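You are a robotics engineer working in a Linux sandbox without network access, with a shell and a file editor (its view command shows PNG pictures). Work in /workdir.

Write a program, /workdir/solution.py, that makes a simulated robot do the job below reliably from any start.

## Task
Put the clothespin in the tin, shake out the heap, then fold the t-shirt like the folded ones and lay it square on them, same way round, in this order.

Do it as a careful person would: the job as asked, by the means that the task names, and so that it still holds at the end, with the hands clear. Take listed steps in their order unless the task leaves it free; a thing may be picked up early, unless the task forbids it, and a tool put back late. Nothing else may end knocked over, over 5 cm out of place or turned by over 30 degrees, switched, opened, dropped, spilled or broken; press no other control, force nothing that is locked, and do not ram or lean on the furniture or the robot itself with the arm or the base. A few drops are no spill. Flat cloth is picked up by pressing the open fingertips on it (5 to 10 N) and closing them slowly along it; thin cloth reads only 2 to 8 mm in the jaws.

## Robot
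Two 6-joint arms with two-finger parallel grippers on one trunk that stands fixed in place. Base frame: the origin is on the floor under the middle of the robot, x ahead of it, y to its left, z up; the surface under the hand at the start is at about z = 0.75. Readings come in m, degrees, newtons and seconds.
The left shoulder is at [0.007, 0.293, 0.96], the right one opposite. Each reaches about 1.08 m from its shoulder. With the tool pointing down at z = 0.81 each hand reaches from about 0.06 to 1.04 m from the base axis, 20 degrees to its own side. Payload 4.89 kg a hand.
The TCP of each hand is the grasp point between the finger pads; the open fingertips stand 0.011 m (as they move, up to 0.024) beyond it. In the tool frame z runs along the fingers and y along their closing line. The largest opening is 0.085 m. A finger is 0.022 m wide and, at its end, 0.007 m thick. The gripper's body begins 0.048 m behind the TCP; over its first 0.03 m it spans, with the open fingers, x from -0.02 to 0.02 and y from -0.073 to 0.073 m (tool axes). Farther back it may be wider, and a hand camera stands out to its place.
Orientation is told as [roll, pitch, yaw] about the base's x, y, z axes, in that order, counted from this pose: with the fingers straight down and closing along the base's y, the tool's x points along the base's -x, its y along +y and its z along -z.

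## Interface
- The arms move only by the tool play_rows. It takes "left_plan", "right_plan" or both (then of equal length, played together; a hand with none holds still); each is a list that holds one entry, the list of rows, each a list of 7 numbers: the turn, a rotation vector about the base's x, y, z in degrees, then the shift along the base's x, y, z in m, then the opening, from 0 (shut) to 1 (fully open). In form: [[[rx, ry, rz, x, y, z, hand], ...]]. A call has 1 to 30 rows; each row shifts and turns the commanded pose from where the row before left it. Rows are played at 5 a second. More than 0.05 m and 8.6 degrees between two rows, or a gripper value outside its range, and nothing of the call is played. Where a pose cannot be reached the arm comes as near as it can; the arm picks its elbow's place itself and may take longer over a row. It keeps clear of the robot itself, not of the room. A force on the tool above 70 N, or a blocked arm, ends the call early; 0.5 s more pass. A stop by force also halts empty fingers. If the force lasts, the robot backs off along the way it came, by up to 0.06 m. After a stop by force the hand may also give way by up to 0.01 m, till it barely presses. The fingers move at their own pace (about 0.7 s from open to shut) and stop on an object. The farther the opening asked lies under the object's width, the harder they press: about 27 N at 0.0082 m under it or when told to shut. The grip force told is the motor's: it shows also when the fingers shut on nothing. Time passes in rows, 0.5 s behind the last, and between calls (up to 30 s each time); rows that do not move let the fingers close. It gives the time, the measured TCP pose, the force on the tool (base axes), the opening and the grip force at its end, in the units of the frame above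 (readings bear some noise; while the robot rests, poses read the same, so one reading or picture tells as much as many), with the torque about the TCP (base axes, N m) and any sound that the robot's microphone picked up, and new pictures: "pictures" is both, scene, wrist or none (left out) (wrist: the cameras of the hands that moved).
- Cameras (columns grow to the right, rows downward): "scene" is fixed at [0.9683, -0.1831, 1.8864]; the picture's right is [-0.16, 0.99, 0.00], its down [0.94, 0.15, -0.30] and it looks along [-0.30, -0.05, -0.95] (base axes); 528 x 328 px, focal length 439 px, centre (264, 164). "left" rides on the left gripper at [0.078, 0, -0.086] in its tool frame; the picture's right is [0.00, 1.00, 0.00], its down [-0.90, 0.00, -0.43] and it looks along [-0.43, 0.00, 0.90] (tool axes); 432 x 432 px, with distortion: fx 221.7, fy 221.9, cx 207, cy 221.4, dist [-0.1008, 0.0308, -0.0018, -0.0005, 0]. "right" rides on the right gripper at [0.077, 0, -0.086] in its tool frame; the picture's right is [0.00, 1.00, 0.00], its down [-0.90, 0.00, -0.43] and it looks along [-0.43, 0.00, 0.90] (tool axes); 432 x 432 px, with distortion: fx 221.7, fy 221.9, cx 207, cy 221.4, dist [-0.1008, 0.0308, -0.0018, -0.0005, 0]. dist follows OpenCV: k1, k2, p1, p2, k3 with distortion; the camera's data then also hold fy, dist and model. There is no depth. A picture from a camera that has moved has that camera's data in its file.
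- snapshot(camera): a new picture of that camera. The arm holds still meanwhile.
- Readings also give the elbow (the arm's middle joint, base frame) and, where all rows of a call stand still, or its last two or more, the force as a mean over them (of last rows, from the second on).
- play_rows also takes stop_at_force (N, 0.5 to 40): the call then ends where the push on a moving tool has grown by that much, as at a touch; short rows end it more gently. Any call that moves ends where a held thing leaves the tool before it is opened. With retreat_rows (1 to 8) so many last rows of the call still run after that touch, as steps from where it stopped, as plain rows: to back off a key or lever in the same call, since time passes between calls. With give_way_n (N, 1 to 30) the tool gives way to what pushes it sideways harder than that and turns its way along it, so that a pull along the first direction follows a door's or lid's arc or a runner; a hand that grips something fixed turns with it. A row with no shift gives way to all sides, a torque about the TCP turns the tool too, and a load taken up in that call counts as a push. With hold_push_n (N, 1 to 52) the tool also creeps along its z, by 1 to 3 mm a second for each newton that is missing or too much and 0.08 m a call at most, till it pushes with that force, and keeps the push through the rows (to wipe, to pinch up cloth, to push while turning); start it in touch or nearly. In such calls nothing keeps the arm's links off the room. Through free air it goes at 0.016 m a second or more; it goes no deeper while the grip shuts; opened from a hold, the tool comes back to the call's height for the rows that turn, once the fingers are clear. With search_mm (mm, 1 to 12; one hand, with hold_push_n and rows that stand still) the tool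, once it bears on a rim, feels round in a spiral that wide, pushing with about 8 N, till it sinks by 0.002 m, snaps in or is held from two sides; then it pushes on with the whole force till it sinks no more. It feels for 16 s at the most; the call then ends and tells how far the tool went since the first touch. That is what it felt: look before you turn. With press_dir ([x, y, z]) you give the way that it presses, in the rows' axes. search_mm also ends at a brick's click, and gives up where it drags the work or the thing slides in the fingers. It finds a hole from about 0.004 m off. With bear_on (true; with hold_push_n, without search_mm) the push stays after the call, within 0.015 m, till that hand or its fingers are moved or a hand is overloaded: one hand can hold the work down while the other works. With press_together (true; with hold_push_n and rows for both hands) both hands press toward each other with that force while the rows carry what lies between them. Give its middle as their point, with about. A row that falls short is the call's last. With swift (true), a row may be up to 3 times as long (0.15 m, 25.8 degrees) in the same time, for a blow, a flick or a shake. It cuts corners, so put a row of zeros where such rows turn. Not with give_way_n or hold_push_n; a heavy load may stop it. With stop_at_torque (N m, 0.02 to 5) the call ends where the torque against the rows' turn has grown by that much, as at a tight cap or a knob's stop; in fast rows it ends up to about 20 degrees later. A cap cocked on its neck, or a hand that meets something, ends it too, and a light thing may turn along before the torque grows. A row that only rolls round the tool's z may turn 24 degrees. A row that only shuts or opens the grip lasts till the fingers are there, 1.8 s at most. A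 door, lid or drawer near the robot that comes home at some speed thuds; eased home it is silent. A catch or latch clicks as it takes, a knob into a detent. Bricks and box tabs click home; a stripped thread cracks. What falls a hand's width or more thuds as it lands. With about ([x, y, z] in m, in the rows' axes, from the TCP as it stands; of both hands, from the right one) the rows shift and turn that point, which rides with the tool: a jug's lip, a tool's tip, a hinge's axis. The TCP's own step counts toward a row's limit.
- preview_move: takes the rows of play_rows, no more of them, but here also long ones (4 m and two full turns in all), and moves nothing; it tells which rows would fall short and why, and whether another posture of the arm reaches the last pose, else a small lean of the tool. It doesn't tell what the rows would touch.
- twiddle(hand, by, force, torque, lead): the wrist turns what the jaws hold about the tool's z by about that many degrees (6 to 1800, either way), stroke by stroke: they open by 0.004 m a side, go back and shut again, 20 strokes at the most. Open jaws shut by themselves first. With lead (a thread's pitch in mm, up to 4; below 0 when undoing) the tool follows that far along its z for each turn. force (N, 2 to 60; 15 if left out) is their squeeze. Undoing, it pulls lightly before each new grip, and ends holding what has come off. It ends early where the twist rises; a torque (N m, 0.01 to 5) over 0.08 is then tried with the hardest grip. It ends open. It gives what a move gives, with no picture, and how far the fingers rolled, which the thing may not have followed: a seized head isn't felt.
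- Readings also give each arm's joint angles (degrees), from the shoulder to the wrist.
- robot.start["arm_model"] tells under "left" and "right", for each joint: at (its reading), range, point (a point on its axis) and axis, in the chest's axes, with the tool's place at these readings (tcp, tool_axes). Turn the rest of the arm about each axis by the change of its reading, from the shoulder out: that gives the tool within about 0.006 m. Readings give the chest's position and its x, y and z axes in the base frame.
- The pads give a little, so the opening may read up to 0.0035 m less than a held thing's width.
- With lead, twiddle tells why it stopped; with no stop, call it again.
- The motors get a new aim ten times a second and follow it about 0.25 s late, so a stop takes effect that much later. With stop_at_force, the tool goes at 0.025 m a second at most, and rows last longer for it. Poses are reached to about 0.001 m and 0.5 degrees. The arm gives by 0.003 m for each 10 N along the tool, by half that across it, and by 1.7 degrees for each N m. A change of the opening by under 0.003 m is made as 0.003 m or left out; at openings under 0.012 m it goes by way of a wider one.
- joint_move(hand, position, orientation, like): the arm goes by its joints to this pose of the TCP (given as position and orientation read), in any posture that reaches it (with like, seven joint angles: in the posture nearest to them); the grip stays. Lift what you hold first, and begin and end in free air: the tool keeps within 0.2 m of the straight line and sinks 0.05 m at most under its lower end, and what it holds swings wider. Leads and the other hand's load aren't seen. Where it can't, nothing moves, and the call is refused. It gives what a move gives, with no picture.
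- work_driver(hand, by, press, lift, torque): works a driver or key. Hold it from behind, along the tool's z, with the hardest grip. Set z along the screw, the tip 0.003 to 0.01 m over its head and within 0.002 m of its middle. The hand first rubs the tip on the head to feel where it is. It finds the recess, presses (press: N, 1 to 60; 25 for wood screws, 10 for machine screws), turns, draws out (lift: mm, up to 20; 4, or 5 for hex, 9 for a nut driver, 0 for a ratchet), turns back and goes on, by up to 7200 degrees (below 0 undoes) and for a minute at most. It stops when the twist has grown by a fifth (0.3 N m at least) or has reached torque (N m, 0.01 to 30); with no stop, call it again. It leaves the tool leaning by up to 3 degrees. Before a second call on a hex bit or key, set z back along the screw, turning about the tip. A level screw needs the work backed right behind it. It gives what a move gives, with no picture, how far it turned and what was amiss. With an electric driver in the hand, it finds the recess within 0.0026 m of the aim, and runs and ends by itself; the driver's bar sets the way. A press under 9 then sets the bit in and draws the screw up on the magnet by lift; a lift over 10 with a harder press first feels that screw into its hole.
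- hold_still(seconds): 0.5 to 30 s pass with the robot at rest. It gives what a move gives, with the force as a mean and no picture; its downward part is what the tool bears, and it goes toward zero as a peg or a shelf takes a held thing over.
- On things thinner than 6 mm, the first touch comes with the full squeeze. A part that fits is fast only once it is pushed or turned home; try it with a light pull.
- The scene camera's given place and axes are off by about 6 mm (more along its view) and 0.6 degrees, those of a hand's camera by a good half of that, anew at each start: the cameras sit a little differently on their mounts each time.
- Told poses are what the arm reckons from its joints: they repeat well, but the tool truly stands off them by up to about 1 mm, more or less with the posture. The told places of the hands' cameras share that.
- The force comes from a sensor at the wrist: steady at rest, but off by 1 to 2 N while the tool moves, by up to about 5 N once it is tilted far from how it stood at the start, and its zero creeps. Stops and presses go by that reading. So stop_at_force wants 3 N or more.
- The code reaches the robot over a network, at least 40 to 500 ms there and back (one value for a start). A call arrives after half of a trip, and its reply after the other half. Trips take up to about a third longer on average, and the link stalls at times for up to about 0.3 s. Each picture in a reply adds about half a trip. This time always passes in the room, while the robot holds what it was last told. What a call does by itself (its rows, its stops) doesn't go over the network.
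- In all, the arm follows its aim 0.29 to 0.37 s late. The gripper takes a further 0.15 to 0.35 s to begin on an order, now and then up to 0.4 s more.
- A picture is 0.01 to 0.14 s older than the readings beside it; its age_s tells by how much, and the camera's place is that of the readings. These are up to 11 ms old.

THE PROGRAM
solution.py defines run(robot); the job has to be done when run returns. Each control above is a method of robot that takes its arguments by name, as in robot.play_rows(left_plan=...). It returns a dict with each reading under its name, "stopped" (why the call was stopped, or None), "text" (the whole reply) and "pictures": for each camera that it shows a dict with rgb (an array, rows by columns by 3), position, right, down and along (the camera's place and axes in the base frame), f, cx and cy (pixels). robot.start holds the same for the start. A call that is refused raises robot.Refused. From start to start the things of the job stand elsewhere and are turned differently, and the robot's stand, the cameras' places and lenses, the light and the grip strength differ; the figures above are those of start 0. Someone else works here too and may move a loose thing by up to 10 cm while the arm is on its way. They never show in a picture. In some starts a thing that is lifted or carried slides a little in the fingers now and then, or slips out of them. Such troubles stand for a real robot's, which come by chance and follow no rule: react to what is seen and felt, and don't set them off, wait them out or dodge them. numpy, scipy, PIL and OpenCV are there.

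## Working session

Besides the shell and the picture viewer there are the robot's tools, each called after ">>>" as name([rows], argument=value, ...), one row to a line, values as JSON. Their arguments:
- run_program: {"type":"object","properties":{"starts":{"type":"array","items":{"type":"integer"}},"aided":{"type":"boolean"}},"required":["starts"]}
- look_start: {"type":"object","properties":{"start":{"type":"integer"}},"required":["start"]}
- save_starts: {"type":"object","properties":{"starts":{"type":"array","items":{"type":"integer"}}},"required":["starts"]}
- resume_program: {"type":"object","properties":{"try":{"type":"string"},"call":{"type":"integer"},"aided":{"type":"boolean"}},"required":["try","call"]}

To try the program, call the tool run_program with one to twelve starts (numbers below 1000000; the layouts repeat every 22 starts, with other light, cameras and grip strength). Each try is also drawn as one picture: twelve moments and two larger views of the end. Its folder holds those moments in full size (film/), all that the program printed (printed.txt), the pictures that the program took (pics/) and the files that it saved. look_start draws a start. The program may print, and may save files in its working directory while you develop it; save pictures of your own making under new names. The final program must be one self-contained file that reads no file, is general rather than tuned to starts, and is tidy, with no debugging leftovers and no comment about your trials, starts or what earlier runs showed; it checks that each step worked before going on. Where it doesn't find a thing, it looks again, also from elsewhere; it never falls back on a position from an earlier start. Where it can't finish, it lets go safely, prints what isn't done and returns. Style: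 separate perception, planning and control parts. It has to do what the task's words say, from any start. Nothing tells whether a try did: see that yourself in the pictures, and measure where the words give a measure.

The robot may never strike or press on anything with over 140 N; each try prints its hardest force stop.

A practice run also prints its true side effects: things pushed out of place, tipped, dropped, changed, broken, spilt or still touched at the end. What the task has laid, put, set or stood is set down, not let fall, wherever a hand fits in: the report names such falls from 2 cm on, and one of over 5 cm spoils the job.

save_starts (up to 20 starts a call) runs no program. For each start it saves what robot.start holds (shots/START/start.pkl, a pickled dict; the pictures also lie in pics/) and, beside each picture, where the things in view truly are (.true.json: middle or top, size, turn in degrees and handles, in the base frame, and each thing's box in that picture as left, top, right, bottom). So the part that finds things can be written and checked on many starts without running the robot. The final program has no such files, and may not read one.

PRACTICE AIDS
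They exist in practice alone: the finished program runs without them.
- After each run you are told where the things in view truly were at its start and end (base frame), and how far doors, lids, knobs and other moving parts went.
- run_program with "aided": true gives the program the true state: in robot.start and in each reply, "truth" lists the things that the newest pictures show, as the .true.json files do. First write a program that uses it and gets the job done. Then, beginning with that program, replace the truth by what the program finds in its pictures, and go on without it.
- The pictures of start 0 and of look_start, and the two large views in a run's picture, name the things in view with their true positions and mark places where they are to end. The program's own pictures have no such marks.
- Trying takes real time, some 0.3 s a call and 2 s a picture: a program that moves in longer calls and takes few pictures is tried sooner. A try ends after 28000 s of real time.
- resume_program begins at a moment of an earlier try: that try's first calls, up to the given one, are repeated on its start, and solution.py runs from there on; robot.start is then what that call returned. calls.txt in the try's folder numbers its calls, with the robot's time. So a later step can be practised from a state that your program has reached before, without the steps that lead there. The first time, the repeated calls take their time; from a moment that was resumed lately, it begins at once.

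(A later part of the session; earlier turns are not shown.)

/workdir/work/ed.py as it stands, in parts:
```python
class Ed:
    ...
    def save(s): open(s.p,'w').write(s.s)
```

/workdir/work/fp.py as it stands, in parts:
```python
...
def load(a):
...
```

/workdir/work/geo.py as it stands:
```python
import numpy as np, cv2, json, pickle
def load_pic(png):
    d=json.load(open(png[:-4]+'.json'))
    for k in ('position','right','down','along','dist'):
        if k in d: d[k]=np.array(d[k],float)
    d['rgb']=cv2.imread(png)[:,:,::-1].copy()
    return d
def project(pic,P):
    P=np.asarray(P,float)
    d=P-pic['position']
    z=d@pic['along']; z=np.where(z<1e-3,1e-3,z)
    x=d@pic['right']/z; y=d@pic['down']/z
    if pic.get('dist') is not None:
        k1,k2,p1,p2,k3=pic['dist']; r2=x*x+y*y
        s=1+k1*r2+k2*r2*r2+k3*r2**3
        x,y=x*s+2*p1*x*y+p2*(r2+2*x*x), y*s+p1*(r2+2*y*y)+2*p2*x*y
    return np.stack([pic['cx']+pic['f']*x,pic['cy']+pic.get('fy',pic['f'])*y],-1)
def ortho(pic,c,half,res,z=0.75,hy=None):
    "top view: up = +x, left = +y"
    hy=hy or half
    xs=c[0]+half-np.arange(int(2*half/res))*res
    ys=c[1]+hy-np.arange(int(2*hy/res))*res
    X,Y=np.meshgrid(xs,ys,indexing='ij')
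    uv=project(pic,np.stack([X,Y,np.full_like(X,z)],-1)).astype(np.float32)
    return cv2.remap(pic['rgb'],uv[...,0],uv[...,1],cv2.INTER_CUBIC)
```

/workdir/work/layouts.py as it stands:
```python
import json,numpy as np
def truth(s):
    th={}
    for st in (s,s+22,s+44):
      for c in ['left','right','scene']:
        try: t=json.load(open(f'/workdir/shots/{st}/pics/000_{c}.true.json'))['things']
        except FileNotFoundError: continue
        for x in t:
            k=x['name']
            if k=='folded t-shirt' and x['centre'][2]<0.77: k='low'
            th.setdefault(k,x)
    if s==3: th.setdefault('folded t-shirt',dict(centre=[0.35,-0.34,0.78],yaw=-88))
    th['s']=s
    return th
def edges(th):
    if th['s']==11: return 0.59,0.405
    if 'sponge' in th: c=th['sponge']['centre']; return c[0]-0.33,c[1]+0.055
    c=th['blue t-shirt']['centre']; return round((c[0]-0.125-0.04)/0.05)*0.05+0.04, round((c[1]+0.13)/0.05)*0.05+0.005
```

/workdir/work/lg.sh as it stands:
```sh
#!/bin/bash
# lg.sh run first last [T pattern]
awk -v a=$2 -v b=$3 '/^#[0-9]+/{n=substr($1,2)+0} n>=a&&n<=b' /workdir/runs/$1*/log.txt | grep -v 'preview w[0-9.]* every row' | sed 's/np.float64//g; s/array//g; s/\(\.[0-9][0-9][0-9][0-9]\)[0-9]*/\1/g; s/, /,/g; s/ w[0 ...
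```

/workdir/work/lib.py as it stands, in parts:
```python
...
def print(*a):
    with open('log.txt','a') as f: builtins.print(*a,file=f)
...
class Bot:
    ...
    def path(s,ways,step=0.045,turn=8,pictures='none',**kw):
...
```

```bash
cd /workdir; bash work/lg.sh 049_start233 25 75 | cut -c1-220; python3 - <<'E'
from PIL import Image
ims=[Image.open(f'runs/049_start233/film/{n}') for n in ['02_34s.png','03_46s.png','04_69s.png','05_94s.png','06_115s.png','11_255s.png']]
print(ims[0].size)
w,h=ims[0].size
o=Image.new('RGB',(w*3,h*2))
for i,m in enumerate(ims): o.paste(m,((i%3)*w,(i//3)*h))
o.thumbnail((1600,1000)); o.save('work/o.png')
E
```

```text
#26 30.5 n3 travel<approach<feel_height L [0.52,0.3,1.06] [0,0,0] F[0.2,-0.3,-0.2] o0.0853 R [0.594,-0.556,0.871] [0,1,0] F[0.9,-0.1,0.3] o0.0849 
#27 34.3 n3 feel_height<survey R [0.593,-0.555,0.802] [0,0,0] F[0.8,-0.1,-0.1] o0.0849 STOP stopped in row 3 (right hand): the force on the tool changed by as much as was asked; the commanded pose now lies on the row's l
      > stopped in row 3 (right hand): the force on the tool changed by as much as was asked; the commanded pose now lies on the row's line,as far along as the tool got
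#28 35.5 n2 draw<feel_height<survey R [0.594,-0.555,0.871] [0,0,0] F[1.1,-0.5,-0.4] o0.0849 
  * pile Box(centre=([ 0.593,-0.555]),angle=(7.3916),length=(0.2315),width=(0.1937)) 0.0417
#30 37.7 n5 travel<look<look L [0.659,0.205,1.105] [0,7,0] F[-0.4,-0.8,-0.6] o0.0853 R [0.519,-0.346,1.061] [0,0,0] F[0.8,-0.4,0.2] o0.0849 
#31 snapshot {'camera': 'left'} view<look<look<locate
#33 40.6 n4 travel<look<look L [0.52,0.299,1.061] [0,0,0] F[0.1,-0.3,0.1] o0.0853 R [0.811,-0.263,1.164] [2,0,0] F[1.3,0.2,0.0] o0.0849 
#34 snapshot {'camera': 'right'} view<look<look<survey
#36 43.2 n3 travel<look<look L [0.52,0.527,1.06] [0,0,0] F[0.3,-0.2,-0.2] o0.0853 R [0.774,-0.07,1.171] [6,-5,0] F[1.1,0.2,-0.4] o0.0849 
#37 snapshot {'camera': 'right'} view<look<look<survey
#39 45.8 n2 travel<look<look L [0.52,0.414,1.059] [0,0,0] F[0.6,-0.4,0.2] o0.0853 R [0.66,-0.136,1.157] [0,7,0] F[0.8,-0.6,0.5] o0.0849 
#40 snapshot {'camera': 'right'} view<look<look<survey
#42 48.9 n4 travel<look<look L [0.661,0.206,1.175] [0,7,0] F[-0.1,-0.6,-0.3] o0.0853 R [0.52,-0.345,1.059] [0,0,0] F[1.4,0.3,-0.4] o0.0849 
#43 snapshot {'camera': 'left'} view<look<look<locate
  * area 0.0299 hem None
#46 52.8 n7 travel<pinch<open_out L [0.695,0.257,0.852] [0,0,-78] F[-0.1,0.0,0.0] o0.0515 R [0.498,0.141,0.852] [0,0,-62] F[0.8,0.2,0.2] o0.0515 
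#47 snapshot {'camera': 'left'} view<pinch<open_out
#48 snapshot {'camera': 'right'} view<pinch<open_out
#49 54.8 n4 draw<pinch<open_out L [0.695,0.256,0.774] [0,0,-78] F[-0.3,-0.6,4.6] o0.0521 R [0.499,0.141,0.775] [0,0,-62] F[0.6,-0.3,7.1] o0.0521 
#50 57.0 n3 draw<pinch<open_out L [0.67,0.252,0.778] [0,0,-78] F[0.2,-0.5,2.7] o0.0028 R [0.522,0.153,0.78] [0,0,-62] F[0.7,-0.4,1.6] o0.0019 STOP stopped in row 3 (right hand): the held thing left the tool; the commande
      > stopped in row 3 (right hand): the held thing left the tool; the commanded pose is now the measured one
#51 58.0 n1 draw<pinch<open_out L [0.67,0.252,0.778] [0,0,-78] F[-0.6,0.2,4.3] o0.0028 R [0.522,0.153,0.779] [0,0,-62] F[2.4,0.9,6.2] o0.0019 
#52 62.7 n19 draw<hang_and_lay<open_out L [0.562,-0.021,1.203] [0,0,-5] F[-0.1,0.3,-0.9] o0.0028 R [0.544,-0.238,1.203] [0,0,-5] F[0.6,-0.3,-0.2] o0.0019 
#53 69.2 n4 pull_taut<hang_and_lay<open_out L [0.574,0.113,1.203] [0,0,-5] F[0.2,-2.3,-0.5] o0.0025 R [0.532,-0.37,1.203] [0,0,-5] F[1.2,2.6,-0.7] o0.0019 STOP stopped in row 4 (left hand): the force on the tool changed 
      > stopped in row 4 (left hand): the force on the tool changed by as much as was asked; the commanded pose now lies on the row's line,as far along as the tool got
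#54 70.2 n1 draw<pull_taut<hang_and_lay L [0.574,0.103,1.203] [0,0,-5] F[-0.2,-1.3,-0.3] o0.0025 R [0.533,-0.36,1.203] [0,0,-5] F[0.3,0.2,-0.4] o0.0019 
#55 75.2 n17 shake<hang_and_lay<open_out L [0.573,0.102,1.203] [0,0,-5] F[0.0,-1.0,-0.2] o0.0028 R [0.534,-0.361,1.203] [0,0,-5] F[0.8,1.2,-0.6] o0.0025 
#56 79.8 n15 draw<hang_and_lay<open_out L [0.79,0.056,0.794] [0,0,-5] F[-0.7,-0.4,0.0] o0.0028 R [0.755,-0.352,0.795] [0,0,-5] F[0.8,-0.6,-0.5] o0.0025 
#57 81.8 n6 draw<hang_and_lay<open_out L [0.821,0.053,0.892] [0,0,-5] F[0.0,0.2,0.1] o0.0397 R [0.784,-0.355,0.891] [0,0,-5] F[1.1,-0.4,-0.7] o0.0391 
#59 84.2 n7 travel<look<look L [0.52,0.416,1.061] [0,0,0] F[-0.1,-0.1,-0.2] o0.0853 R [0.685,-0.134,1.176] [0,7,0] F[0.7,-0.1,-0.2] o0.0853 
#60 snapshot {'camera': 'right'} view<look<look<locate
  * area 0.1022 hem Axes(origin=([ 0.473,-0.085]),angle=350)
  * body Box(centre=([ 0.613,-0.112]),angle=(349.0128),length=(0.2969),width=(0.3276)) 1.0513 False
#63 96.1 n7 travel<pinch<open_out L [0.506,0.055,0.851] [0,0,80] F[0.5,-0.3,-0.1] o0.0456 R [0.454,-0.228,0.851] [0,0,80] F[0.9,-0.1,-0.7] o0.0456 
#64 snapshot {'camera': 'left'} view<pinch<open_out
#65 snapshot {'camera': 'right'} view<pinch<open_out
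#66 98.2 n4 draw<pinch<open_out L [0.505,0.054,0.773] [0,0,80] F[-0.3,-0.1,5.2] o0.0459 R [0.455,-0.226,0.774] [0,0,80] F[0.5,-0.9,6.0] o0.0459 
#67 99.6 n3 draw<pinch<open_out L [0.527,0.05,0.776] [0,0,80] F[-2.2,0.0,6.5] o0.0025 R [0.476,-0.229,0.776] [0,0,80] F[-1.3,0.7,6.7] o0.0028 
#68 104.0 n17 draw<hang_and_lay<open_out L [0.763,-0.007,1.233] [-13,9,94] F[0.6,0.6,-0.1] o0.0025 R [0.792,-0.275,1.233] [-2,0,95] F[0.3,-0.4,-0.5] o0.0028 
#69 106.0 n3 pull_taut<hang_and_lay<open_out L [0.761,0.016,1.232] [-13,9,94] F[0.6,-2.7,0.0] o0.0025 R [0.794,-0.297,1.233] [-2,0,95] F[0.6,2.4,-0.6] o0.0028 STOP stopped in row 1 (right hand): the force on the tool cha
      > stopped in row 1 (right hand): the force on the tool changed by as much as was asked; the commanded pose now lies on the row's line,as far along as the tool got
#70 107.0 n1 draw<pull_taut<hang_and_lay L [0.762,0.006,1.233] [-13,9,94] F[0.4,0.2,0.2] o0.0025 R [0.793,-0.288,1.234] [-2,0,95] F[0.5,-0.2,-0.6] o0.0028 
#71 110.6 n8 shake<hang_and_lay<open_out L [0.762,0.006,1.232] [-13,9,94] F[0.6,0.0,-0.1] o0.0025 R [0.793,-0.288,1.234] [-2,0,95] F[0.8,-0.4,-0.8] o0.0028 
#72 115.4 n20 draw<hang_and_lay<open_out L [0.488,-0.021,0.786] [-25,0,95] F[1.5,0.5,0.7] o0.0025 R [0.514,-0.312,0.785] [-25,0,95] F[0.9,1.3,-0.6] o0.0028 
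#73 117.3 n6 draw<hang_and_lay<open_out L [0.46,-0.025,0.885] [-25,0,95] F[1.3,1.0,0.5] o0.0332 R [0.485,-0.315,0.885] [-25,0,95] F[0.0,0.9,-1.9] o0.0329 
#75 119.7 n7 travel<look<look L [0.519,0.391,1.06] [0,0,0] F[0.1,-0.2,-0.2] o0.0853 R [0.658,-0.159,1.176] [0,7,0] F[1.0,-0.4,0.0] o0.0849 
(640, 400)
```

View /workdir/work/o.png

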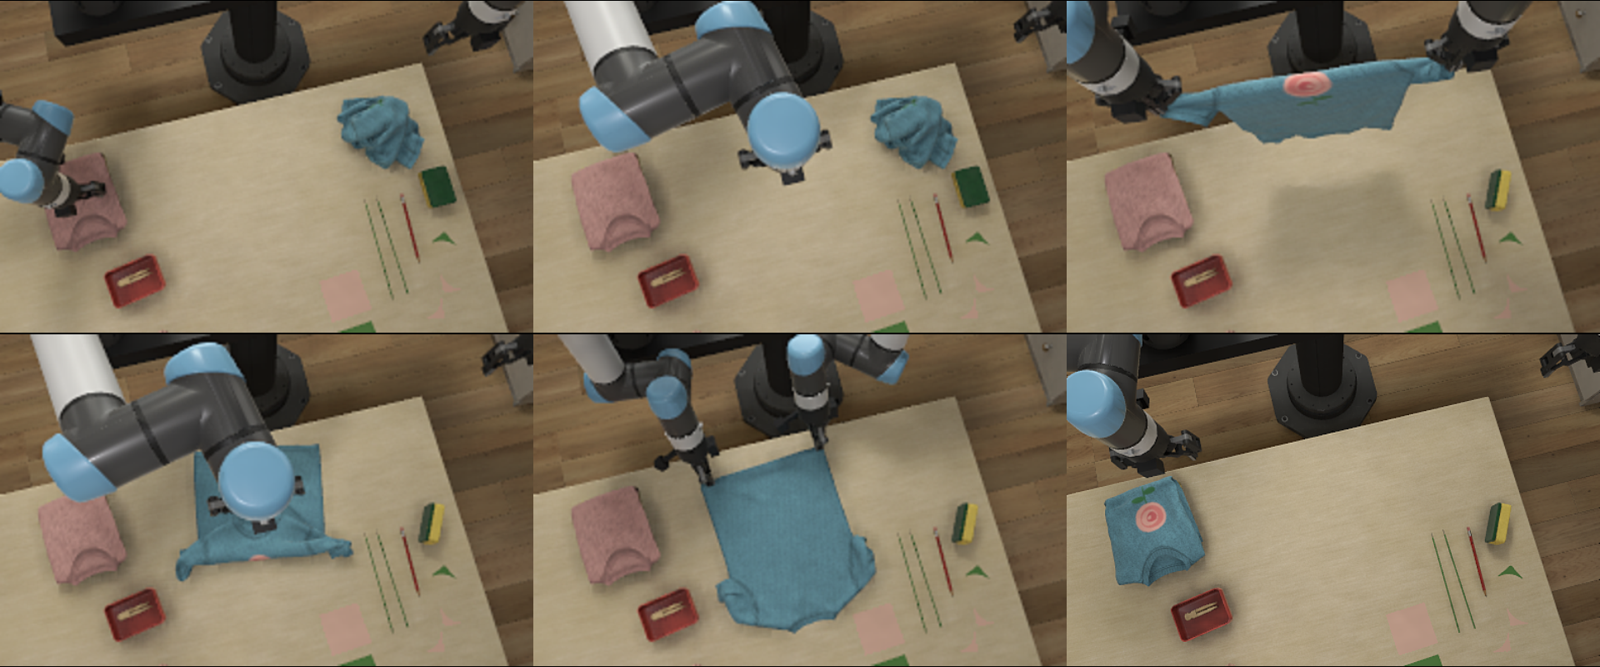

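```bash
cd /workdir; ls runs/049_start233/pics | head -40; cat work/zoom.py; ls shots | head -50; python3 - <<'E'
import json
d=json.load(open('/workdir/shots/13/pics/000_scene.true.json')) if __import__('os').path.exists('/workdir/shots/13/pics/000_scene.true.json') else None
print(json.dumps(d)[:3000])
E
```

```text
000_left.json
000_left.png
000_right.json
000_right.png
000_scene.json
000_scene.png
003_right.json
003_right.png
007_right.json
007_right.png
010_right.json
010_right.png
017_right.json
017_right.png
025_right.json
025_right.png
029_right.json
029_right.png
037_left.json
037_left.png
041_right.json
041_right.png
044_right.json
044_right.png
048_right.json
048_right.png
051_left.json
051_left.png
056_left.json
056_left.png
057_right.json
057_right.png
073_right.json
073_right.png
078_left.json
078_left.png
079_right.json
079_right.png
093_right.json
093_right.png
"zoom.py z png..."
import sys,glob; sys.path.insert(0,'/workdir/work')
from geo import *; from montage import montage; import sol
ims=[];lab=[]
for a in sys.argv[1:]:
    run,k,z=a.split(':'); z=float(z); f=sorted(glob.glob('/workdir/runs/'+run+'*/pics/*.png'))[int(k)]
    p=load_pic(f); v=sol.View(p,0.085); al=p['along']; c=(p['position']+al*(0.75-p['position'][2])/al[2])[:2]-(0.13,0)
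    pts=sol.find_shirt(v,c,0.45,z); c=np.round((pts.min(0)+pts.max(0))/2,2) if pts is not None else c
    im=ortho(p,c,0.16,0.001,0.75+z)[:,:,::-1].copy(); im=np.clip(im*(190/np.percentile(im,90)),0,255).astype(np.uint8)
    ims.append(im); lab.append('%s %s %.2f %.2f'%(run,k,*c))
cv2.imwrite('/workdir/work/o.png',montage(ims,min(5,len(ims)),1,lab))
0
1
10
11
12
13
14
15
16
17
18
19
2
20
21
22
23
24
25
26
27
28
29
3
30
31
32
33
34
35
36
37
38
39
4
40
41
42
43
44
45
46
47
48
49
5
50
51
52
53
{"time_s": 0.0, "things": [{"name": "clothespin", "centre": [0.629, -0.221, 0.758], "size": [0.081, 0.017, 0.016], "yaw": -104.0, "tilt": 0, "foot_top_z": [0.75, 0.766], "box": [265, 191, 275, 212]}, {"name": "peg tin", "top": [0.815, -0.473, 0.754], "size": [0.119, 0.084], "yaw": -81.0}, {"name": "blue t-shirt", "centre": [0.592, 0.205, 0.782], "corners": [[0.711, 0.25, 0.758], [0.638, 0.303, 0.752], [0.491, 0.136, 0.753], [0.539, 0.105, 0.754]], "top_z": 0.861, "own_corners": [[0.595, 0.126, 0.751], [0.588, 0.198, 0.751], [0.691, 0.252, 0.751], [0.514, 0.152, 0.751]], "lies_open": 0.21, "neck": [0.616, 0.288, 0.755], "box": [247, 82, 301, 126]}, {"name": "sponge", "centre": [0.77, 0.3, 0.766], "corners": [[0.815, 0.27, 0.779], [0.815, 0.33, 0.753], [0.725, 0.33, 0.753], [0.725, 0.27, 0.753]], "top_z": 0.782, "box": [304, 80, 327, 98]}, {"name": "pencil", "centre": [0.85, 0.21, 0.754], "size": [0.172, 0.008, 0.008], "yaw": -2.0, "tilt": 0, "foot_top_z": [0.75, 0.758], "box": [312, 107, 353, 113]}, {"name": "rose stem", "centre": [0.88, 0.155, 0.752], "size": [0.25, 0.003, 0.003], "yaw": 2.0, "tilt": 9, "foot_top_z": [0.75, 0.754], "box": [309, 120, 369, 125]}, {"name": "rose stem", "centre": [0.88, 0.12, 0.752], "size": [0.25, 0.003, 0.003], "yaw": 0.0, "tilt": 9, "foot_top_z": [0.75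, 0.754], "box": [311, 127, 369, 133]}, {"name": "paper offcut", "centre": [0.901, 0.283, 0.75], "corners": [[0.92, 0.308, 0.75], [0.918, 0.309, 0.75], [0.897, 0.253, 0.75], [0.9, 0.252, 0.75]], "top_z": 0.75, "own_corners": [[0.881, 0.29, 0.75], [0.897, 0.253, 0.75], [0.9, 0.252, 0.75], [0.92, 0.308, 0.75]], "lies_open": 1.0}]}
```

```bash
cd /workdir; python3 - <<'E'
from PIL import Image
ims=[Image.open(f'runs/049_start233/pics/{n}') for n in ['037_left.png','051_left.png','056_left.png']]
o=Image.new('RGB',(432*3,432))
for i,m in enumerate(ims): o.paste(m,(i*432,0))
o=o.resize((1728,576)); o.save('work/o.png')
E
python3 - <<'E'
import json,glob,numpy as np
for L in range(22):
    th={}
    for f in glob.glob(f'/workdir/shots/{L}/pics/*.true.json'):
        for t in json.load(open(f))['things']: th.setdefault(t['name'],t)
    s=th.get('sponge'); b=th.get('blue t-shirt')
    if s and b:
        c=np.array(b['corners'])[:,:2]; sc=np.array(s['centre'][:2])
        d=np.maximum(abs(c-sc)-[0.045,0.03],0); 
        print(L,sc,b['centre'][:2],np.round(np.linalg.norm(d,axis=1).min(),3), np.round(np.array(b['centre'][:2])-sc,3))
    else: print(L,list(th))
E
```

```text
0 ['clothespin', 'peg tin', 'blue t-shirt', 'folded t-shirt']
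1 [0.82 0.05] [0.644, -0.066] 0.041 [-0.176 -0.116]
2 [0.82 0.35] [0.642, 0.311] 0.014 [-0.178 -0.039]
3 [0.52 0.45] [0.319, 0.332] 0.057 [-0.201 -0.118]
4 [0.52 0.65] [0.297, 0.602] 0.063 [-0.223 -0.048]
5 [0.67 0.5 ] [0.459, 0.399] 0.053 [-0.211 -0.101]
6 [0.72 0.25] [0.538, 0.208] 0.022 [-0.182 -0.042]
7 [0.72 0.35] [0.519, 0.247] 0.055 [-0.201 -0.103]
8 [0.72 0.35] [0.508, 0.245] 0.057 [-0.212 -0.105]
9 ['clothespin', 'peg tin', 'blue t-shirt', 'folded t-shirt', 'tin']
10 ['clothespin', 'peg tin', 'blue t-shirt', 'folded t-shirt']
11 ['clothespin', 'peg tin', 'blue t-shirt', 'folded t-shirt']
12 [0.67 0.3 ] [0.457, 0.254] 0.043 [-0.213 -0.046]
13 [0.77 0.3 ] [0.592, 0.205] 0.024 [-0.178 -0.095]
14 [0.62 0.35] [0.4, 0.307] 0.061 [-0.22  -0.043]
15 [0.77 0.4 ] [0.558, 0.277] 0.069 [-0.212 -0.123]
16 ['clothespin', 'peg tin', 'blue t-shirt', 'folded t-shirt']
17 ['clothespin', 'peg tin', 'blue t-shirt', 'folded t-shirt', 'tin']
18 [0.82 0.45] [0.603, 0.37] 0.061 [-0.217 -0.08 ]
19 [0.72 0.45] [0.52, 0.316] 0.059 [-0.2   -0.134]
20 ['clothespin', 'peg tin', 'blue t-shirt', 'folded t-shirt', 'tin', 'narrow three-petal cone', 'wide three-petal cone']
21 [0.72 0.3 ] [0.518, 0.18] 0.053 [-0.202 -0.12 ]
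```

View /workdir/work/o.png

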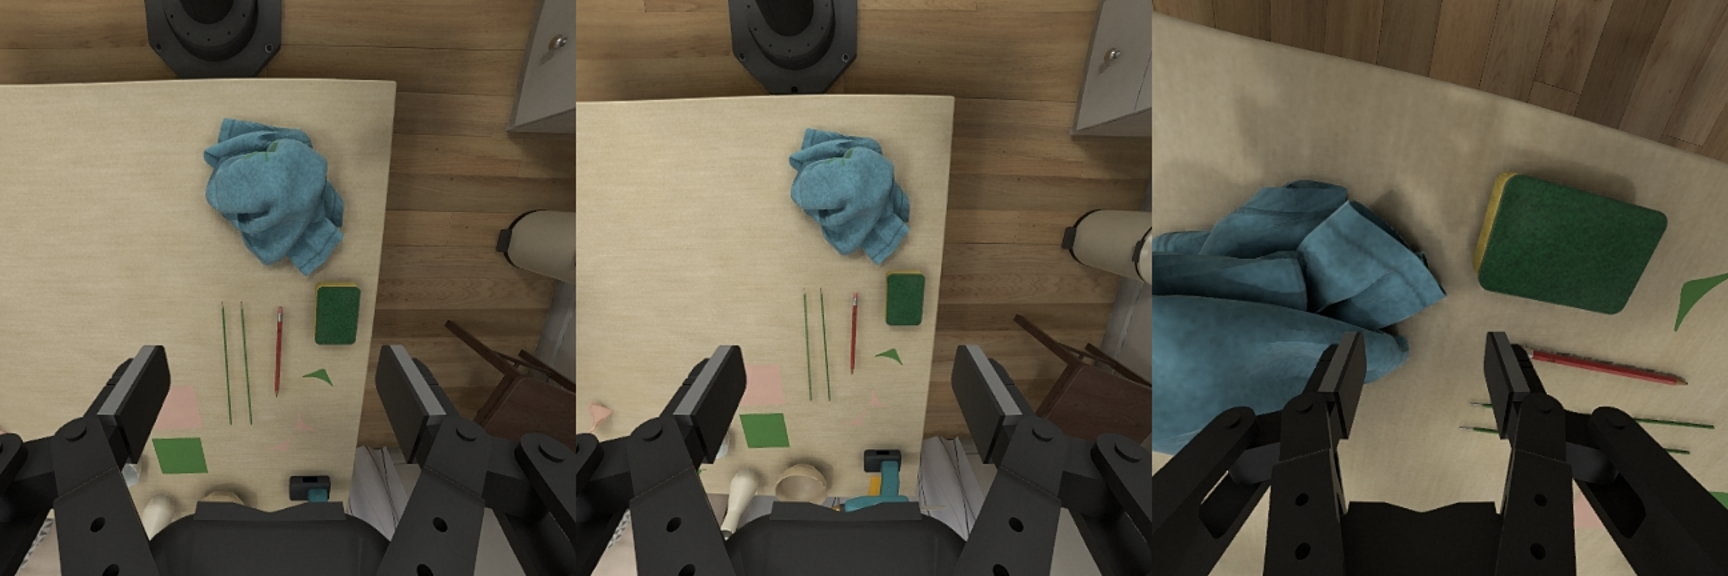

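```bash
cd /workdir; grep -n "strip" runs/049_start234/log.txt | cut -c1-60; grep -B14 -A22 "\* strip" runs/049_start234/log.txt | grep -v "preview\|  T " | sed 's/, /,/g' | cut -c1-200; cat work/pk.py; python3 work/pk.py 049_start234
```

```text
150:  * strip Box(centre=array([ 0.552, -0.117]), angle=np.f
#94 snapshot {'camera': 'left'} view<pinch<move_cloth
#95 snapshot {'camera': 'right'} view<pinch<move_cloth
#96 136.1 w5 n4 draw<pinch<move_cloth L [0.382,-0.279,0.774] [0,0,-176] F[-0.5,-0.4,4.5] o0.0432 R [0.648,-0.304,0.775] [0,0,4] F[-0.6,-0.1,7.7] o0.0456 
#97 137.4 w11 n3 draw<pinch<move_cloth L [0.38,-0.258,0.776] [0,0,-176] F[0.3,-1.7,3.8] o0.0027 R [0.647,-0.282,0.777] [0,0,4] F[1.1,-0.7,4.9] o0.0032 
#98 141.1 w32 n11 draw<move_cloth<fold_side L [0.373,-0.157,0.786] [30,0,-176] F[-0.7,0.3,0.1] o0.0024 R [0.633,-0.098,0.786] [-30,0,4] F[1.0,0.8,-1.0] o0.0032 
#99 142.9 w14 n6 draw<move_cloth<fold_side L [0.371,-0.128,0.886] [30,0,-176] F[-0.3,0.3,-0.2] o0.0305 R [0.631,-0.068,0.886] [-30,0,4] F[0.4,1.0,-1.7] o0.0321 
#101 147.1 w5 n17 travel<look<look L [0.52,0.393,1.061] [0,0,0] F[0.0,-0.2,0.1] o0.0848 R [0.621,-0.158,1.175] [0,7,0] F[1.4,-0.5,-0.4] o0.0853 
#102 snapshot {'camera': 'right'} view<look<look<locate
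  * bulge -0.0012515491892536174
  * strip Box(centre=array([ 0.552,-0.117]),angle=np.float64(4.236305300733916),length=np.float64(0.4248915468682062),width=np.float64(0.16554605736798053)) 0.9831797670143803
#105 151.0 w3 n7 travel<pinch<move_cloth L [0.755,-0.04,0.855] [0,0,-86] F[-0.1,-0.1,0.0] o0.0435 R [0.755,-0.162,0.853] [0,0,94] F[0.2,-0.2,0.1] o0.0440 
#106 snapshot {'camera': 'left'} view<pinch<move_cloth
#107 snapshot {'camera': 'right'} view<pinch<move_cloth
#108 152.9 w6 n4 draw<pinch<move_cloth L [0.754,-0.042,0.776] [0,0,-86] F[-0.4,0.3,5.4] o0.0440 R [0.755,-0.162,0.776] [0,0,94] F[0.7,0.1,3.6] o0.0440 
#109 155.1 w18 n3 draw<pinch<move_cloth L [0.733,-0.043,0.778] [0,0,-86] F[-0.2,-0.6,4.6] o0.0035 R [0.734,-0.164,0.778] [0,0,94] F[0.4,-0.4,5.0] o0.0049 
#110 156.5 w12 n20 draw<move_cloth<fold L [0.704,-0.045,0.844] [5,0,-86] F[-0.6,-0.5,-0.3] o0.0035 R [0.706,-0.166,0.845] [-5,0,94] F[0.4,0.7,0.3] o0.0000 STOP stopped in row 3 (right hand): the held 
      > stopped in row 3 (right hand): the held thing left the tool; the commanded pose is now the measured one
#111 161.6 w44 n18 draw<move_cloth<fold L [0.299,-0.076,0.792] [30,0,-86] F[-2.0,-0.8,0.1] o0.0035 R [0.321,-0.193,0.794] [-15,6,94] F[-1.2,1.5,-0.1] o0.0000 
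#112 163.4 w11 n6 draw<move_cloth<fold L [0.269,-0.076,0.892] [30,0,-86] F[-2.3,-0.9,-0.8] o0.0316 R [0.29,-0.195,0.894] [-21,4,94] F[-0.3,1.7,0.3] o0.0308 
#114 166.0 w2 n9 travel<look<look L [0.519,0.423,1.061] [0,0,0] F[-0.7,-0.9,0.1] o0.0853 R [0.498,-0.127,1.056] [0,7,0] F[0.5,-0.4,0.4] o0.0848 
#115 snapshot {'camera': 'right'} view<look<look<locate
  * packet Box(centre=array([ 0.411,-0.114]),angle=np.float64(-163.69872090383222),length=np.float64(0.1898226599946894),width=np.float64(0.16978925591005523)) 0.993551065021907 0.0018707515059690591 
#117 168.6 w2 n4 travel<look<look L [0.521,0.302,1.059] [0,0,0] F[-0.2,-0.4,0.2] o0.0853 R [0.514,-0.474,1.035] [0,7,0] F[1.8,-0.5,-0.1] o0.0848 
"pk.py run...: every packet look, zoomed"
import sys,glob,re; sys.path.insert(0,'/workdir/work')
from geo import *; from montage import montage; import sol
ims=[];lab=[]
for a in sys.argv[1:]:
    a,*rg=a.split(':'); d=glob.glob('/workdir/runs/'+a+'*')[0]; lines=open(d+'/log.txt').read().split('\n'); L=[]
    snaps=[i for i,l in enumerate(lines) if 'snapshot' in l and l.startswith('#')]
    fs=[f for f in sorted(glob.glob(d+'/pics/*.png')) if '/000_' not in f][-len(snaps):]
    high=False
    for i,l in enumerate(lines):
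        if 'transfer' in l: high=True
        if l.startswith('  * area'): high=False
        if l.startswith('  * packet') or l.startswith('  * strip'):
            k=max(j for j,s in enumerate(snaps) if s<i); c=np.array([float(x) for x in re.search(r'\[(.*?)\]',l).group(1).split(',')])
            st='strip' in l
            im=ortho(load_pic(fs[k]),c,0.24 if st else 0.15,0.0016 if st else 0.001,0.75+(0.06 if high else 0.018))[:,:,::-1].copy(); im=np.clip(im*(200/np.percentile(im,90)),0,255).astype(np.uint8)
            L.append((cv2.resize(im,(260,260)),'%s %s'%(d[-3:],lines[snaps[k]].split()[0])))
    L=L[slice(*[int(x) if x else None for x in rg])] if rg else L
    ims+=[x[0] for x in L]; lab+=[x[1] for x in L]
cv2.imwrite('/workdir/work/o.png',montage(ims,min(5,len(ims)),1,lab))
```

View /workdir/work/o.png

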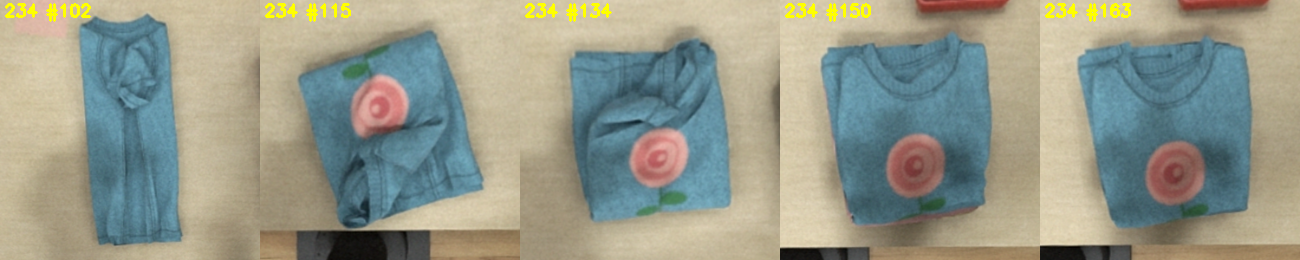

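```bash
cd /workdir; for d in runs/04[0-9]_start*; do [ -f $d/log.txt ] || continue; python3 - $d <<'E'
import sys,re,numpy as np
d=sys.argv[1]; L=open(d+'/log.txt').read().split('\n')
def pts(k): 
    return [(eval(re.search(r'\[.*?\]',l).group(0)),l.split()[-1]) for l in L if l.startswith('      T '+k+' [')]
t=pts('tin'); p=pts('folded t-shirt')
out=d[5:]
if t: out+=' tin moved %.3f'%np.linalg.norm(np.array(t[0][0])-t[-1][0])
if p: out+=' pile d %s yaw %s->%s'%(np.round(np.array(p[-1][0])-p[0][0],3)[:2],p[0][1],p[-1][1])
if t or p: print(out)
for l in L:
    if 'STOP' in l and 'held thing left' in l and 'pinch' not in l: print('     ',l[:200].replace(', ',','))
E
done
```

```text
040_start0 tin moved 0.000 pile d [0.001 0.053] yaw -87.0->-90.0
040_start1 tin moved 0.000 pile d [0.018 0.008] yaw -89.0->-83.0
041_start174 tin moved 0.000 pile d [0. 0.] yaw -83.0->-83.0
041_start176 tin moved 0.000 pile d [-0.008  0.014] yaw -87.0->-88.0
      #129 176.9 w5 n2 draw<slide<line_up R [0.714,-0.154,0.845] [0,0,100] F[-0.4,-0.8,0.3] o0.0800 STOP stopped in row 2 (right hand): the held thing left the tool; the commanded pose is now the meas
041_start177 tin moved 0.000 pile d [-0.015  0.304] yaw -89.0->-85.0
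      #129 199.0 w8 n2 draw<slide<line_up R [0.652,-0.197,0.844] [0,0,98] F[-0.1,-0.3,-0.3] o0.0792 STOP stopped in row 2 (right hand): the held thing left the tool; the commanded pose is now the meas
041_start179 tin moved 0.000 pile d [0.001 0.015] yaw -81.0->-79.0
      #125 193.7 w7 n2 draw<slide<line_up L [0.379,0.079,0.844] [0,0,106] F[0.2,0.2,-0.6] o0.0796 STOP stopped in row 2 (left hand): the held thing left the tool; the commanded pose is now the measure
041_start184 tin moved 0.000 pile d [0. 0.] yaw -83.0->-83.0
041_start187 tin moved 0.000 pile d [0. 0.] yaw -85.0->-85.0
      #13 13.6 w5 n12 carry<put_peg_in_tin R [0.892,-0.32,0.926] [-4,0,82] F[-0.3,0.0,0.4] o0.0000 STOP stopped in row 9 (right hand): the held thing left the tool; the commanded pose is now the measu
042_start174 tin moved 0.000 pile d [0. 0.] yaw -83.0->-83.0
048_start222 tin moved 0.058 pile d [0. 0.] yaw -87.0->-87.0
048_start224 tin moved 0.000 pile d [-0.013  0.02 ] yaw -94.0->-94.0
      #174 248.0 w11 n2 draw<slide<line_up L [0.392,0.084,0.843] [0,0,93] F[1.1,-0.3,-1.1] o0.0800 STOP stopped in row 2 (left hand): the held thing left the tool; the commanded pose is now the measur
048_start225 tin moved 0.000 pile d [0. 0.] yaw -88.0->-88.0
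048_start226 tin moved 0.000 pile d [-0.009  0.011] yaw -83.0->-84.0
048_start227 tin moved 0.000 pile d [0. 0.] yaw -86.0->-86.0
      #119 192.6 w11 n2 draw<slide<line_up R [0.582,-0.167,0.845] [0,0,102] F[-0.3,0.4,-0.4] o0.0800 STOP stopped in row 2 (right hand): the held thing left the tool; the commanded pose is now the mea
048_start229 tin moved 0.021 pile d [0.011 0.001] yaw -85.0->-90.0
      #317 597.1 w6 n2 draw<slide<line_up L [0.579,0.262,0.842] [0,0,103] F[0.1,0.0,-0.6] o0.0792 STOP stopped in row 2 (left hand): the held thing left the tool; the commanded pose is now the measure
048_start230 tin moved 0.000 pile d [-0.006  0.012] yaw -89.0->-88.0
      #290 518.6 w6 n2 draw<slide<line_up R [0.861,-0.086,0.844] [0,0,92] F[-0.3,-0.2,0.7] o0.0795 STOP stopped in row 2 (right hand): the held thing left the tool; the commanded pose is now the measu
048_start232 tin moved 0.000 pile d [-0.019  0.009] yaw -87.0->-79.0
      #125 227.7 w9 n2 draw<slide<line_up R [0.576,-0.208,0.844] [0,0,101] F[-0.3,-0.3,-0.6] o0.0800 STOP stopped in row 2 (right hand): the held thing left the tool; the commanded pose is now the mea
      #144 278.0 w10 n2 draw<slide<line_up R [0.593,-0.152,0.845] [0,0,100] F[0.4,-0.8,-0.4] o0.0805 STOP stopped in row 2 (right hand): the held thing left the tool; the commanded pose is now the mea
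      #163 328.4 w8 n2 draw<slide<line_up L [0.569,-0.064,0.844] [0,0,-74] F[-0.1,0.4,-0.5] o0.0775 STOP stopped in row 2 (left hand): the held thing left the tool; the commanded pose is now the measu
049_start233 tin moved 0.000 pile d [-0.01   0.022] yaw -83.0->-83.0
      #123 191.0 w7 n2 draw<slide<line_up R [0.602,-0.146,0.843] [0,0,-90] F[0.3,0.2,-0.6] o0.0797 STOP stopped in row 2 (right hand): the held thing left the tool; the commanded pose is now the measu
049_start234 tin moved 0.000 pile d [-0.005  0.013] yaw -87.0->-86.0
      #110 156.5 w12 n20 draw<move_cloth<fold L [0.704,-0.045,0.844] [5,0,-86] F[-0.6,-0.5,-0.3] o0.0035 R [0.706,-0.166,0.845] [-5,0,94] F[0.4,0.7,0.3] o0.0000 STOP stopped in row 3 (right hand
      #123 202.6 w7 n2 draw<slide<line_up R [0.455,-0.108,0.845] [0,0,100] F[0.8,-0.1,-0.5] o0.0799 STOP stopped in row 2 (right hand): the held thing left the tool; the commanded pose is now the meas
049_start235 tin moved 0.000 pile d [0. 0.] yaw -82.0->-82.0
      #13 18.1 w2 n12 carry<put_peg_in_tin R [0.675,-0.17,0.87] [0,0,-82] F[-0.6,0.2,0.6] o0.0000 STOP stopped in row 5 (right hand): the held thing left the tool; the commanded pose is now the measur
      #152 252.3 w10 n2 draw<slide<line_up R [0.6,-0.033,0.846] [0,0,-88] F[-0.4,-0.8,0.2] o0.0792 STOP stopped in row 2 (right hand): the held thing left the tool; the commanded pose is now the measu
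049_start236 tin moved 0.000 pile d [0. 0.] yaw -87.0->-87.0
      #125 199.9 w7 n2 draw<slide<line_up R [0.654,-0.015,0.845] [0,0,102] F[-0.5,-0.3,0.4] o0.0792 STOP stopped in row 2 (right hand): the held thing left the tool; the commanded pose is now the meas
049_start239 tin moved 0.000 pile d [0. 0.] yaw -92.0->-92.0
      #125 183.5 w7 n2 draw<slide<line_up R [0.559,-0.031,0.846] [0,0,96] F[0.2,0.2,0.0] o0.0765 STOP stopped in row 2 (right hand): the held thing left the tool; the commanded pose is now the measure
049_start241 tin moved 0.000 pile d [0. 0.] yaw -86.0->-86.0
      #125 198.8 w9 n2 draw<slide<line_up R [0.557,-0.144,0.844] [0,0,102] F[0.7,0.7,-0.9] o0.0792 STOP stopped in row 2 (right hand): the held thing left the tool; the commanded pose is now the measu
049_start244 tin moved 0.000 pile d [0. 0.] yaw -87.0->-87.0
      #13 14.9 w3 n13 carry<put_peg_in_tin R [0.756,-0.256,0.901] [0,0,66] F[-0.6,0.2,-0.2] o0.0000 STOP stopped in row 8 (right hand): the held thing left the tool; the commanded pose is now the meas
      #142 214.7 w9 n2 draw<slide<line_up R [0.656,-0.106,0.843] [0,0,102] F[0.0,0.2,-0.7] o0.0803 STOP stopped in row 2 (right hand): the held thing left the tool; the commanded pose is now the measu
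049_start251 tin moved 0.000 pile d [0. 0.] yaw -85.0->-85.0
      #13 18.7 w3 n12 carry<put_peg_in_tin L [0.634,0.141,0.931] [0,0,-85] F[-0.6,-0.1,-0.3] o0.0000 STOP stopped in row 9 (left hand): the held thing left the tool; the commanded pose is now the meas
      #162 278.5 w9 n2 draw<slide<line_up L [0.508,0.284,0.845] [0,0,103] F[-0.5,-0.2,-0.2] o0.0792 STOP stopped in row 2 (left hand): the held thing left the tool; the commanded pose is now the measu
```

```bash
cd /workdir; python3 - <<'E'
import json,glob,numpy as np
seen={}
for L in range(22):
    for f in glob.glob(f'/workdir/shots/{L}/pics/*.true.json'):
        for t in json.load(open(f))['things']:
            seen.setdefault(t['name'],t)
for k,t in seen.items(): print(k,{a:b for a,b in t.items() if a in('size','foot_top_z','top_z','centre','top')})
E
cat work/ed.py; cat work/plantest.py | head -60; bash work/lg.sh 049_start233 1 24 | cut -c1-170
```

```text
clothespin {'centre': [0.696, -0.314, 0.758], 'size': [0.081, 0.017, 0.016], 'foot_top_z': [0.75, 0.766]}
peg tin {'top': [0.913, -0.587, 0.754], 'size': [0.119, 0.084]}
blue t-shirt {'centre': [0.653, 0.151, 0.782], 'top_z': 0.861}
folded t-shirt {'centre': [0.696, -0.597, 0.781], 'size': [0.189, 0.229, 0.021], 'foot_top_z': [0.771, 0.792]}
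sponge {'centre': [0.82, 0.05, 0.766], 'top_z': 0.782}
pencil {'centre': [0.9, 0.26, 0.754], 'size': [0.172, 0.008, 0.008], 'foot_top_z': [0.75, 0.758]}
paper offcut {'centre': [0.951, 0.333, 0.75], 'top_z': 0.75}
rose stem {'centre': [0.93, 0.205, 0.752], 'size': [0.25, 0.003, 0.003], 'foot_top_z': [0.75, 0.754]}
wide three-petal cone {'centre': [0.732, -0.304, 0.768], 'top_z': 0.817}
tin {'centre': [0.568, -0.342, 0.767], 'size': [0.125, 0.09, 0.035], 'foot_top_z': [0.75, 0.785]}
flattened three-petal cone {'centre': [0.809, -0.214, 0.762], 'top_z': 0.803}
paper calyx {'centre': [0.86, -0.04, 0.766], 'top_z': 0.776}
paper square {'centre': [0.72, 0.16, 0.751], 'top_z': 0.752}
glue dish {'centre': [0.86, 0.045, 0.768], 'size': [0.076, 0.076, 0.036], 'foot_top_z': [0.75, 0.786]}
narrow three-petal cone {'centre': [0.729, -0.386, 0.777], 'top_z': 0.808}
glue gun trigger {'centre': [1.07, 0.258, 0.836]}
glue gun {'centre': [1.07, 0.245, 0.825], 'size': [0.161, 0.052, 0.15], 'foot_top_z': [0.75, 0.9]}
glue gun switch {'centre': [1.02, 0.35, 0.903]}
class Ed:
    def __init__(s,p='/workdir/work/sol.py'): s.p=p; s.s=open(p).read()
    def rep(s,a,b,n=1):
        assert s.s.count(a)>=1 and (n==0 or s.s.count(a)==n),(a,s.s.count(a))
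        s.s=s.s.replace(a,b)
    def between(s,a,b,new):
        assert s.s.count(a)==1,(a,s.s.count(a))
        i=s.s.index(a); j=s.s.index(b,i) if b else len(s.s); s.s=s.s[:i]+new+s.s[j:]
    def save(s): open(s.p,'w').write(s.s)
import sys; sys.path.insert(0,'/workdir/work')
import sol, pickle, numpy as np, time, cv2
from layouts import *
from clutter import things
from sol import *
np.set_printoptions(suppress=True,precision=2,linewidth=200)
def poly_points(P):
    lo=P.min(0)-0.01; n=((P.max(0)+0.01-lo)/0.003).astype(int)
    m=cv2.fillPoly(np.zeros(n,np.uint8),[np.round((P-lo)/0.003)[:,::-1].astype(np.int32)],1)
    return np.argwhere(m)*0.003+lo
fixed={}
for s in range(22):
    e=np.array(edges(truth(s)))
    for (n,_),o in things(s).items():
        if n not in('blue t-shirt','folded t-shirt','tin','peg tin','clothespin'): fixed[(n,tuple(np.round((o-e).mean(0),2)))]=o-e
def rect(t):
    a=Axes(np.array(t.get('centre',t.get('top'))[:2]),t['yaw']); l,w=t['size'][0]/2+0.003,t['size'][1]/2+0.003
    return np.array([a.at(l,w),a.at(l,-w),a.at(-l,-w),a.at(-l,w)])
def floorplan(s):
    th=truth(s); e=np.array(edges(th)); f=Floorplan.__new__(Floorplan); c=e+[0.22,-0.5]
    t=np.arange(-0.65,0.65,0.004); xy=np.stack(np.meshgrid(c[0]+t,c[1]+t,indexing='ij'),-1)
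    free=((xy[...,0]>e[0])&(xy[...,1]<e[1])&(xy[...,0]<e[0]+0.6)&(xy[...,1]>e[1]-1.25)).astype(np.uint8)
    th['folded t-shirt'].setdefault('size',[0.189,0.229])
    for o in [o+e for o in fixed.values()]+[rect(th['folded t-shirt']),rect(th['peg tin'])]:
        cv2.fillPoly(free,[np.round((o-xy[0,0])/0.004)[:,::-1].astype(np.int32)],0)
    room=cv2.distanceTransform(free,cv2.DIST_L2,5)*0.004
    f.xy,f.step=xy[::2,::2],0.008; f.crowding=(np.clip(1-room/0.035,0,1)**2)[::2,::2]; return f,th,e
v=View(pickle.load(open('/workdir/shots/8/start.pkl','rb'))['pictures']['left'],0.085); heap8=find_shirt(v,[0.5,0.25],0.3)
def heap(th):
    def ax(t): A,B=np.array(t['own_corners'])[2:,:2]; return Axes(B,heading(A-B))
    s,w=ax(truth(8)['blue t-shirt']).local(heap8); return ax(th['blue t-shirt']).at(s[:,None],w[:,None])
def shape(site,half,other=None):
    return poly_points(np.array([site.at(s,v) for s,v in half]+[site.at(s,-v) for s,v in (other or half)[::-1]]))
FLAT=[(0,0.16),(0.25,0.16),(0.245,0.185),(0.3,0.222),(0.385,0.16),(0.417,0.06)]; STRIP=[(0,0.087),(0.41,0.087),(0.422,0.06)]
def first(p):
    for c,m in p: return m
def show(name,m):
    if not m: return name+':FAIL'
    return name+':'+'/'.join('%s%+.0f,l%.0f'%(h[0],wrap(heading(x.touch-x.shut)-x.grip.heading),np.hypot(*x.shut[4:6]))+',e%.0f'%np.hypot(*x.carry[:,4:6].T).max() for h,x in m.items())
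def site_of(m,s):
    a,b=m['left'].carry[-1,:2],m['right'].carry[-1,:2]; ax=Axes((a+b)/2,heading(a-b)-90); return Axes(ax.at(-s),ax.angle)
if __name__=='__main__':
  for s in map(int,sys.argv[1:]) if len(sys.argv)>1 else range(22):
    t0=time.time(); f,th,e=floorplan(s); out=[]
    pts=heap(th); m=first(plan_hang_by_ends(pts,far_ends(pts),f))
    if not m:
        out.append(show('tug',first(plan_tug(pts,f)))); site=next(choose_sites(f,SLEEVE_OUTLINE,SLEEVE_SPOTS,0))
    else: site=site_of(m,0.22); out.append(show('L1',m))
    out.append('%s%+.0f'%(site.origin-e,site.angle))
    hem,*cs=find_hem(shape(site,[(0,0.16),(0.15,0.16),(0.22,0.22),(0.24,0.16)]))
    m=first(plan_hang_by_hem(hem,cs,False,f))
    if m: site=site_of(m,0.03); out.append(show('L2',m)+' far%.2f'%site.local(m['left'].carry[5,:2])[0])
    else: out.append('L2:FAIL'); site=next(choose_sites(f,FLAT_OUTLINE,FLAT_SPOTS,0))
    out.append('%s%+.0f'%(site.origin-e,site.angle))
    for side in(1,-1): out.append(show('S%d'%side,first(plan_side_fold(shape(site,FLAT),site,side,0.085))))
    pts=shape(site,STRIP); out.append(show('X',first(plan_cross_fold(pts,fit_box(pts,site.angle),0.224))))
    T=th['folded t-shirt']; pile=Box(np.array(T['centre'][:2]),T['yaw']+90,0.229,0.189)
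    pk=Box(site.at(0.075),site.angle+180,0.226,0.18)
    try:
        tu,dr=choose_stacking(f,pk,pile,0.042,0.008); D=distance(dr.centre,pile.centre); out.append('to%s D%.2f'%(tu.centre-e,D))
#2 2.7 n4 travel<look<look L [0.52,0.3,1.061] [0,0,0] F[0.2,-0.3,-0.1] o0.0853 R [0.878,-0.474,0.986] [0,7,0] F[1.2,-0.8,-0.2] o0.0853 
#3 snapshot {'camera': 'right'} view<look<look<locate
#5 5.8 n4 travel<look<look L [0.52,0.336,1.06] [0,0,0] F[0.2,0.3,0.1] o0.0853 R [0.69,-0.215,0.984] [0,7,0] F[0.7,-0.9,0.4] o0.0853 
#6 snapshot {'camera': 'right'} view<look<look<locate
#8 8.0 n5 travel<approach<put_peg_in_tin L [0.52,0.335,1.061] [0,0,0] F[0.1,0.0,-0.4] o0.0853 R [0.624,-0.214,0.854] [0,0,80] F[0.6,-0.1,-0.5] o0.0853 
#9 snapshot {'camera': 'right'} view<put_peg_in_tin<done
#10 10.9 n2 put_peg_in_tin<done R [0.624,-0.223,0.798] [0,0,79] F[1.2,-0.6,-0.4] o0.0505 
#11 12.7 n1 put_peg_in_tin<done R [0.624,-0.223,0.774] [0,0,79] F[1.3,0.1,-0.1] o0.0505 
#12 14.2 n1 put_peg_in_tin<done R [0.624,-0.223,0.777] [0,0,79] F[0.6,0.4,0.3] o0.0170 
#13 17.2 n11 carry<put_peg_in_tin R [0.809,-0.467,0.983] [0,0,99] F[0.5,0.2,-0.2] o0.0170 
#14 snapshot {'camera': 'right'} view<put_peg_in_tin<done
#15 19.2 n5 carry<put_peg_in_tin R [0.808,-0.478,0.818] [0,0,99] F[0.8,0.1,0.0] o0.0170 
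#16 21.7 n1 put_peg_in_tin<done R [0.808,-0.479,0.781] [0,0,100] F[1.0,-0.3,0.4] o0.0170 STOP stopped in row 1 (right hand): the force on the tool changed by as much as w
      > stopped in row 1 (right hand): the force on the tool changed by as much as was asked; the commanded pose now lies on the row's line,as far along as the tool got
#17 23.1 n1 put_peg_in_tin<done R [0.808,-0.478,0.78] [0,0,100] F[0.2,0.2,-0.4] o0.0319 
#18 24.2 n2 put_peg_in_tin<done R [0.808,-0.478,0.862] [0,0,99] F[0.6,-0.4,-0.9] o0.0319 
#20 26.6 n7 travel<look<look L [0.521,0.3,1.06] [0,0,0] F[-0.1,-0.3,-0.1] o0.0853 R [0.874,-0.478,0.985] [0,7,0] F[-0.1,-1.1,-0.3] o0.0849 
#21 snapshot {'camera': 'right'} view<look<look<locate
#23 28.7 n3 travel<look<look L [0.52,0.3,1.061] [0,0,0] F[0.6,0.6,-0.3] o0.0853 R [0.656,-0.557,1.035] [0,7,0] F[0.9,0.2,0.2] o0.0849 
#24 snapshot {'camera': 'right'} view<look<look<locate
```

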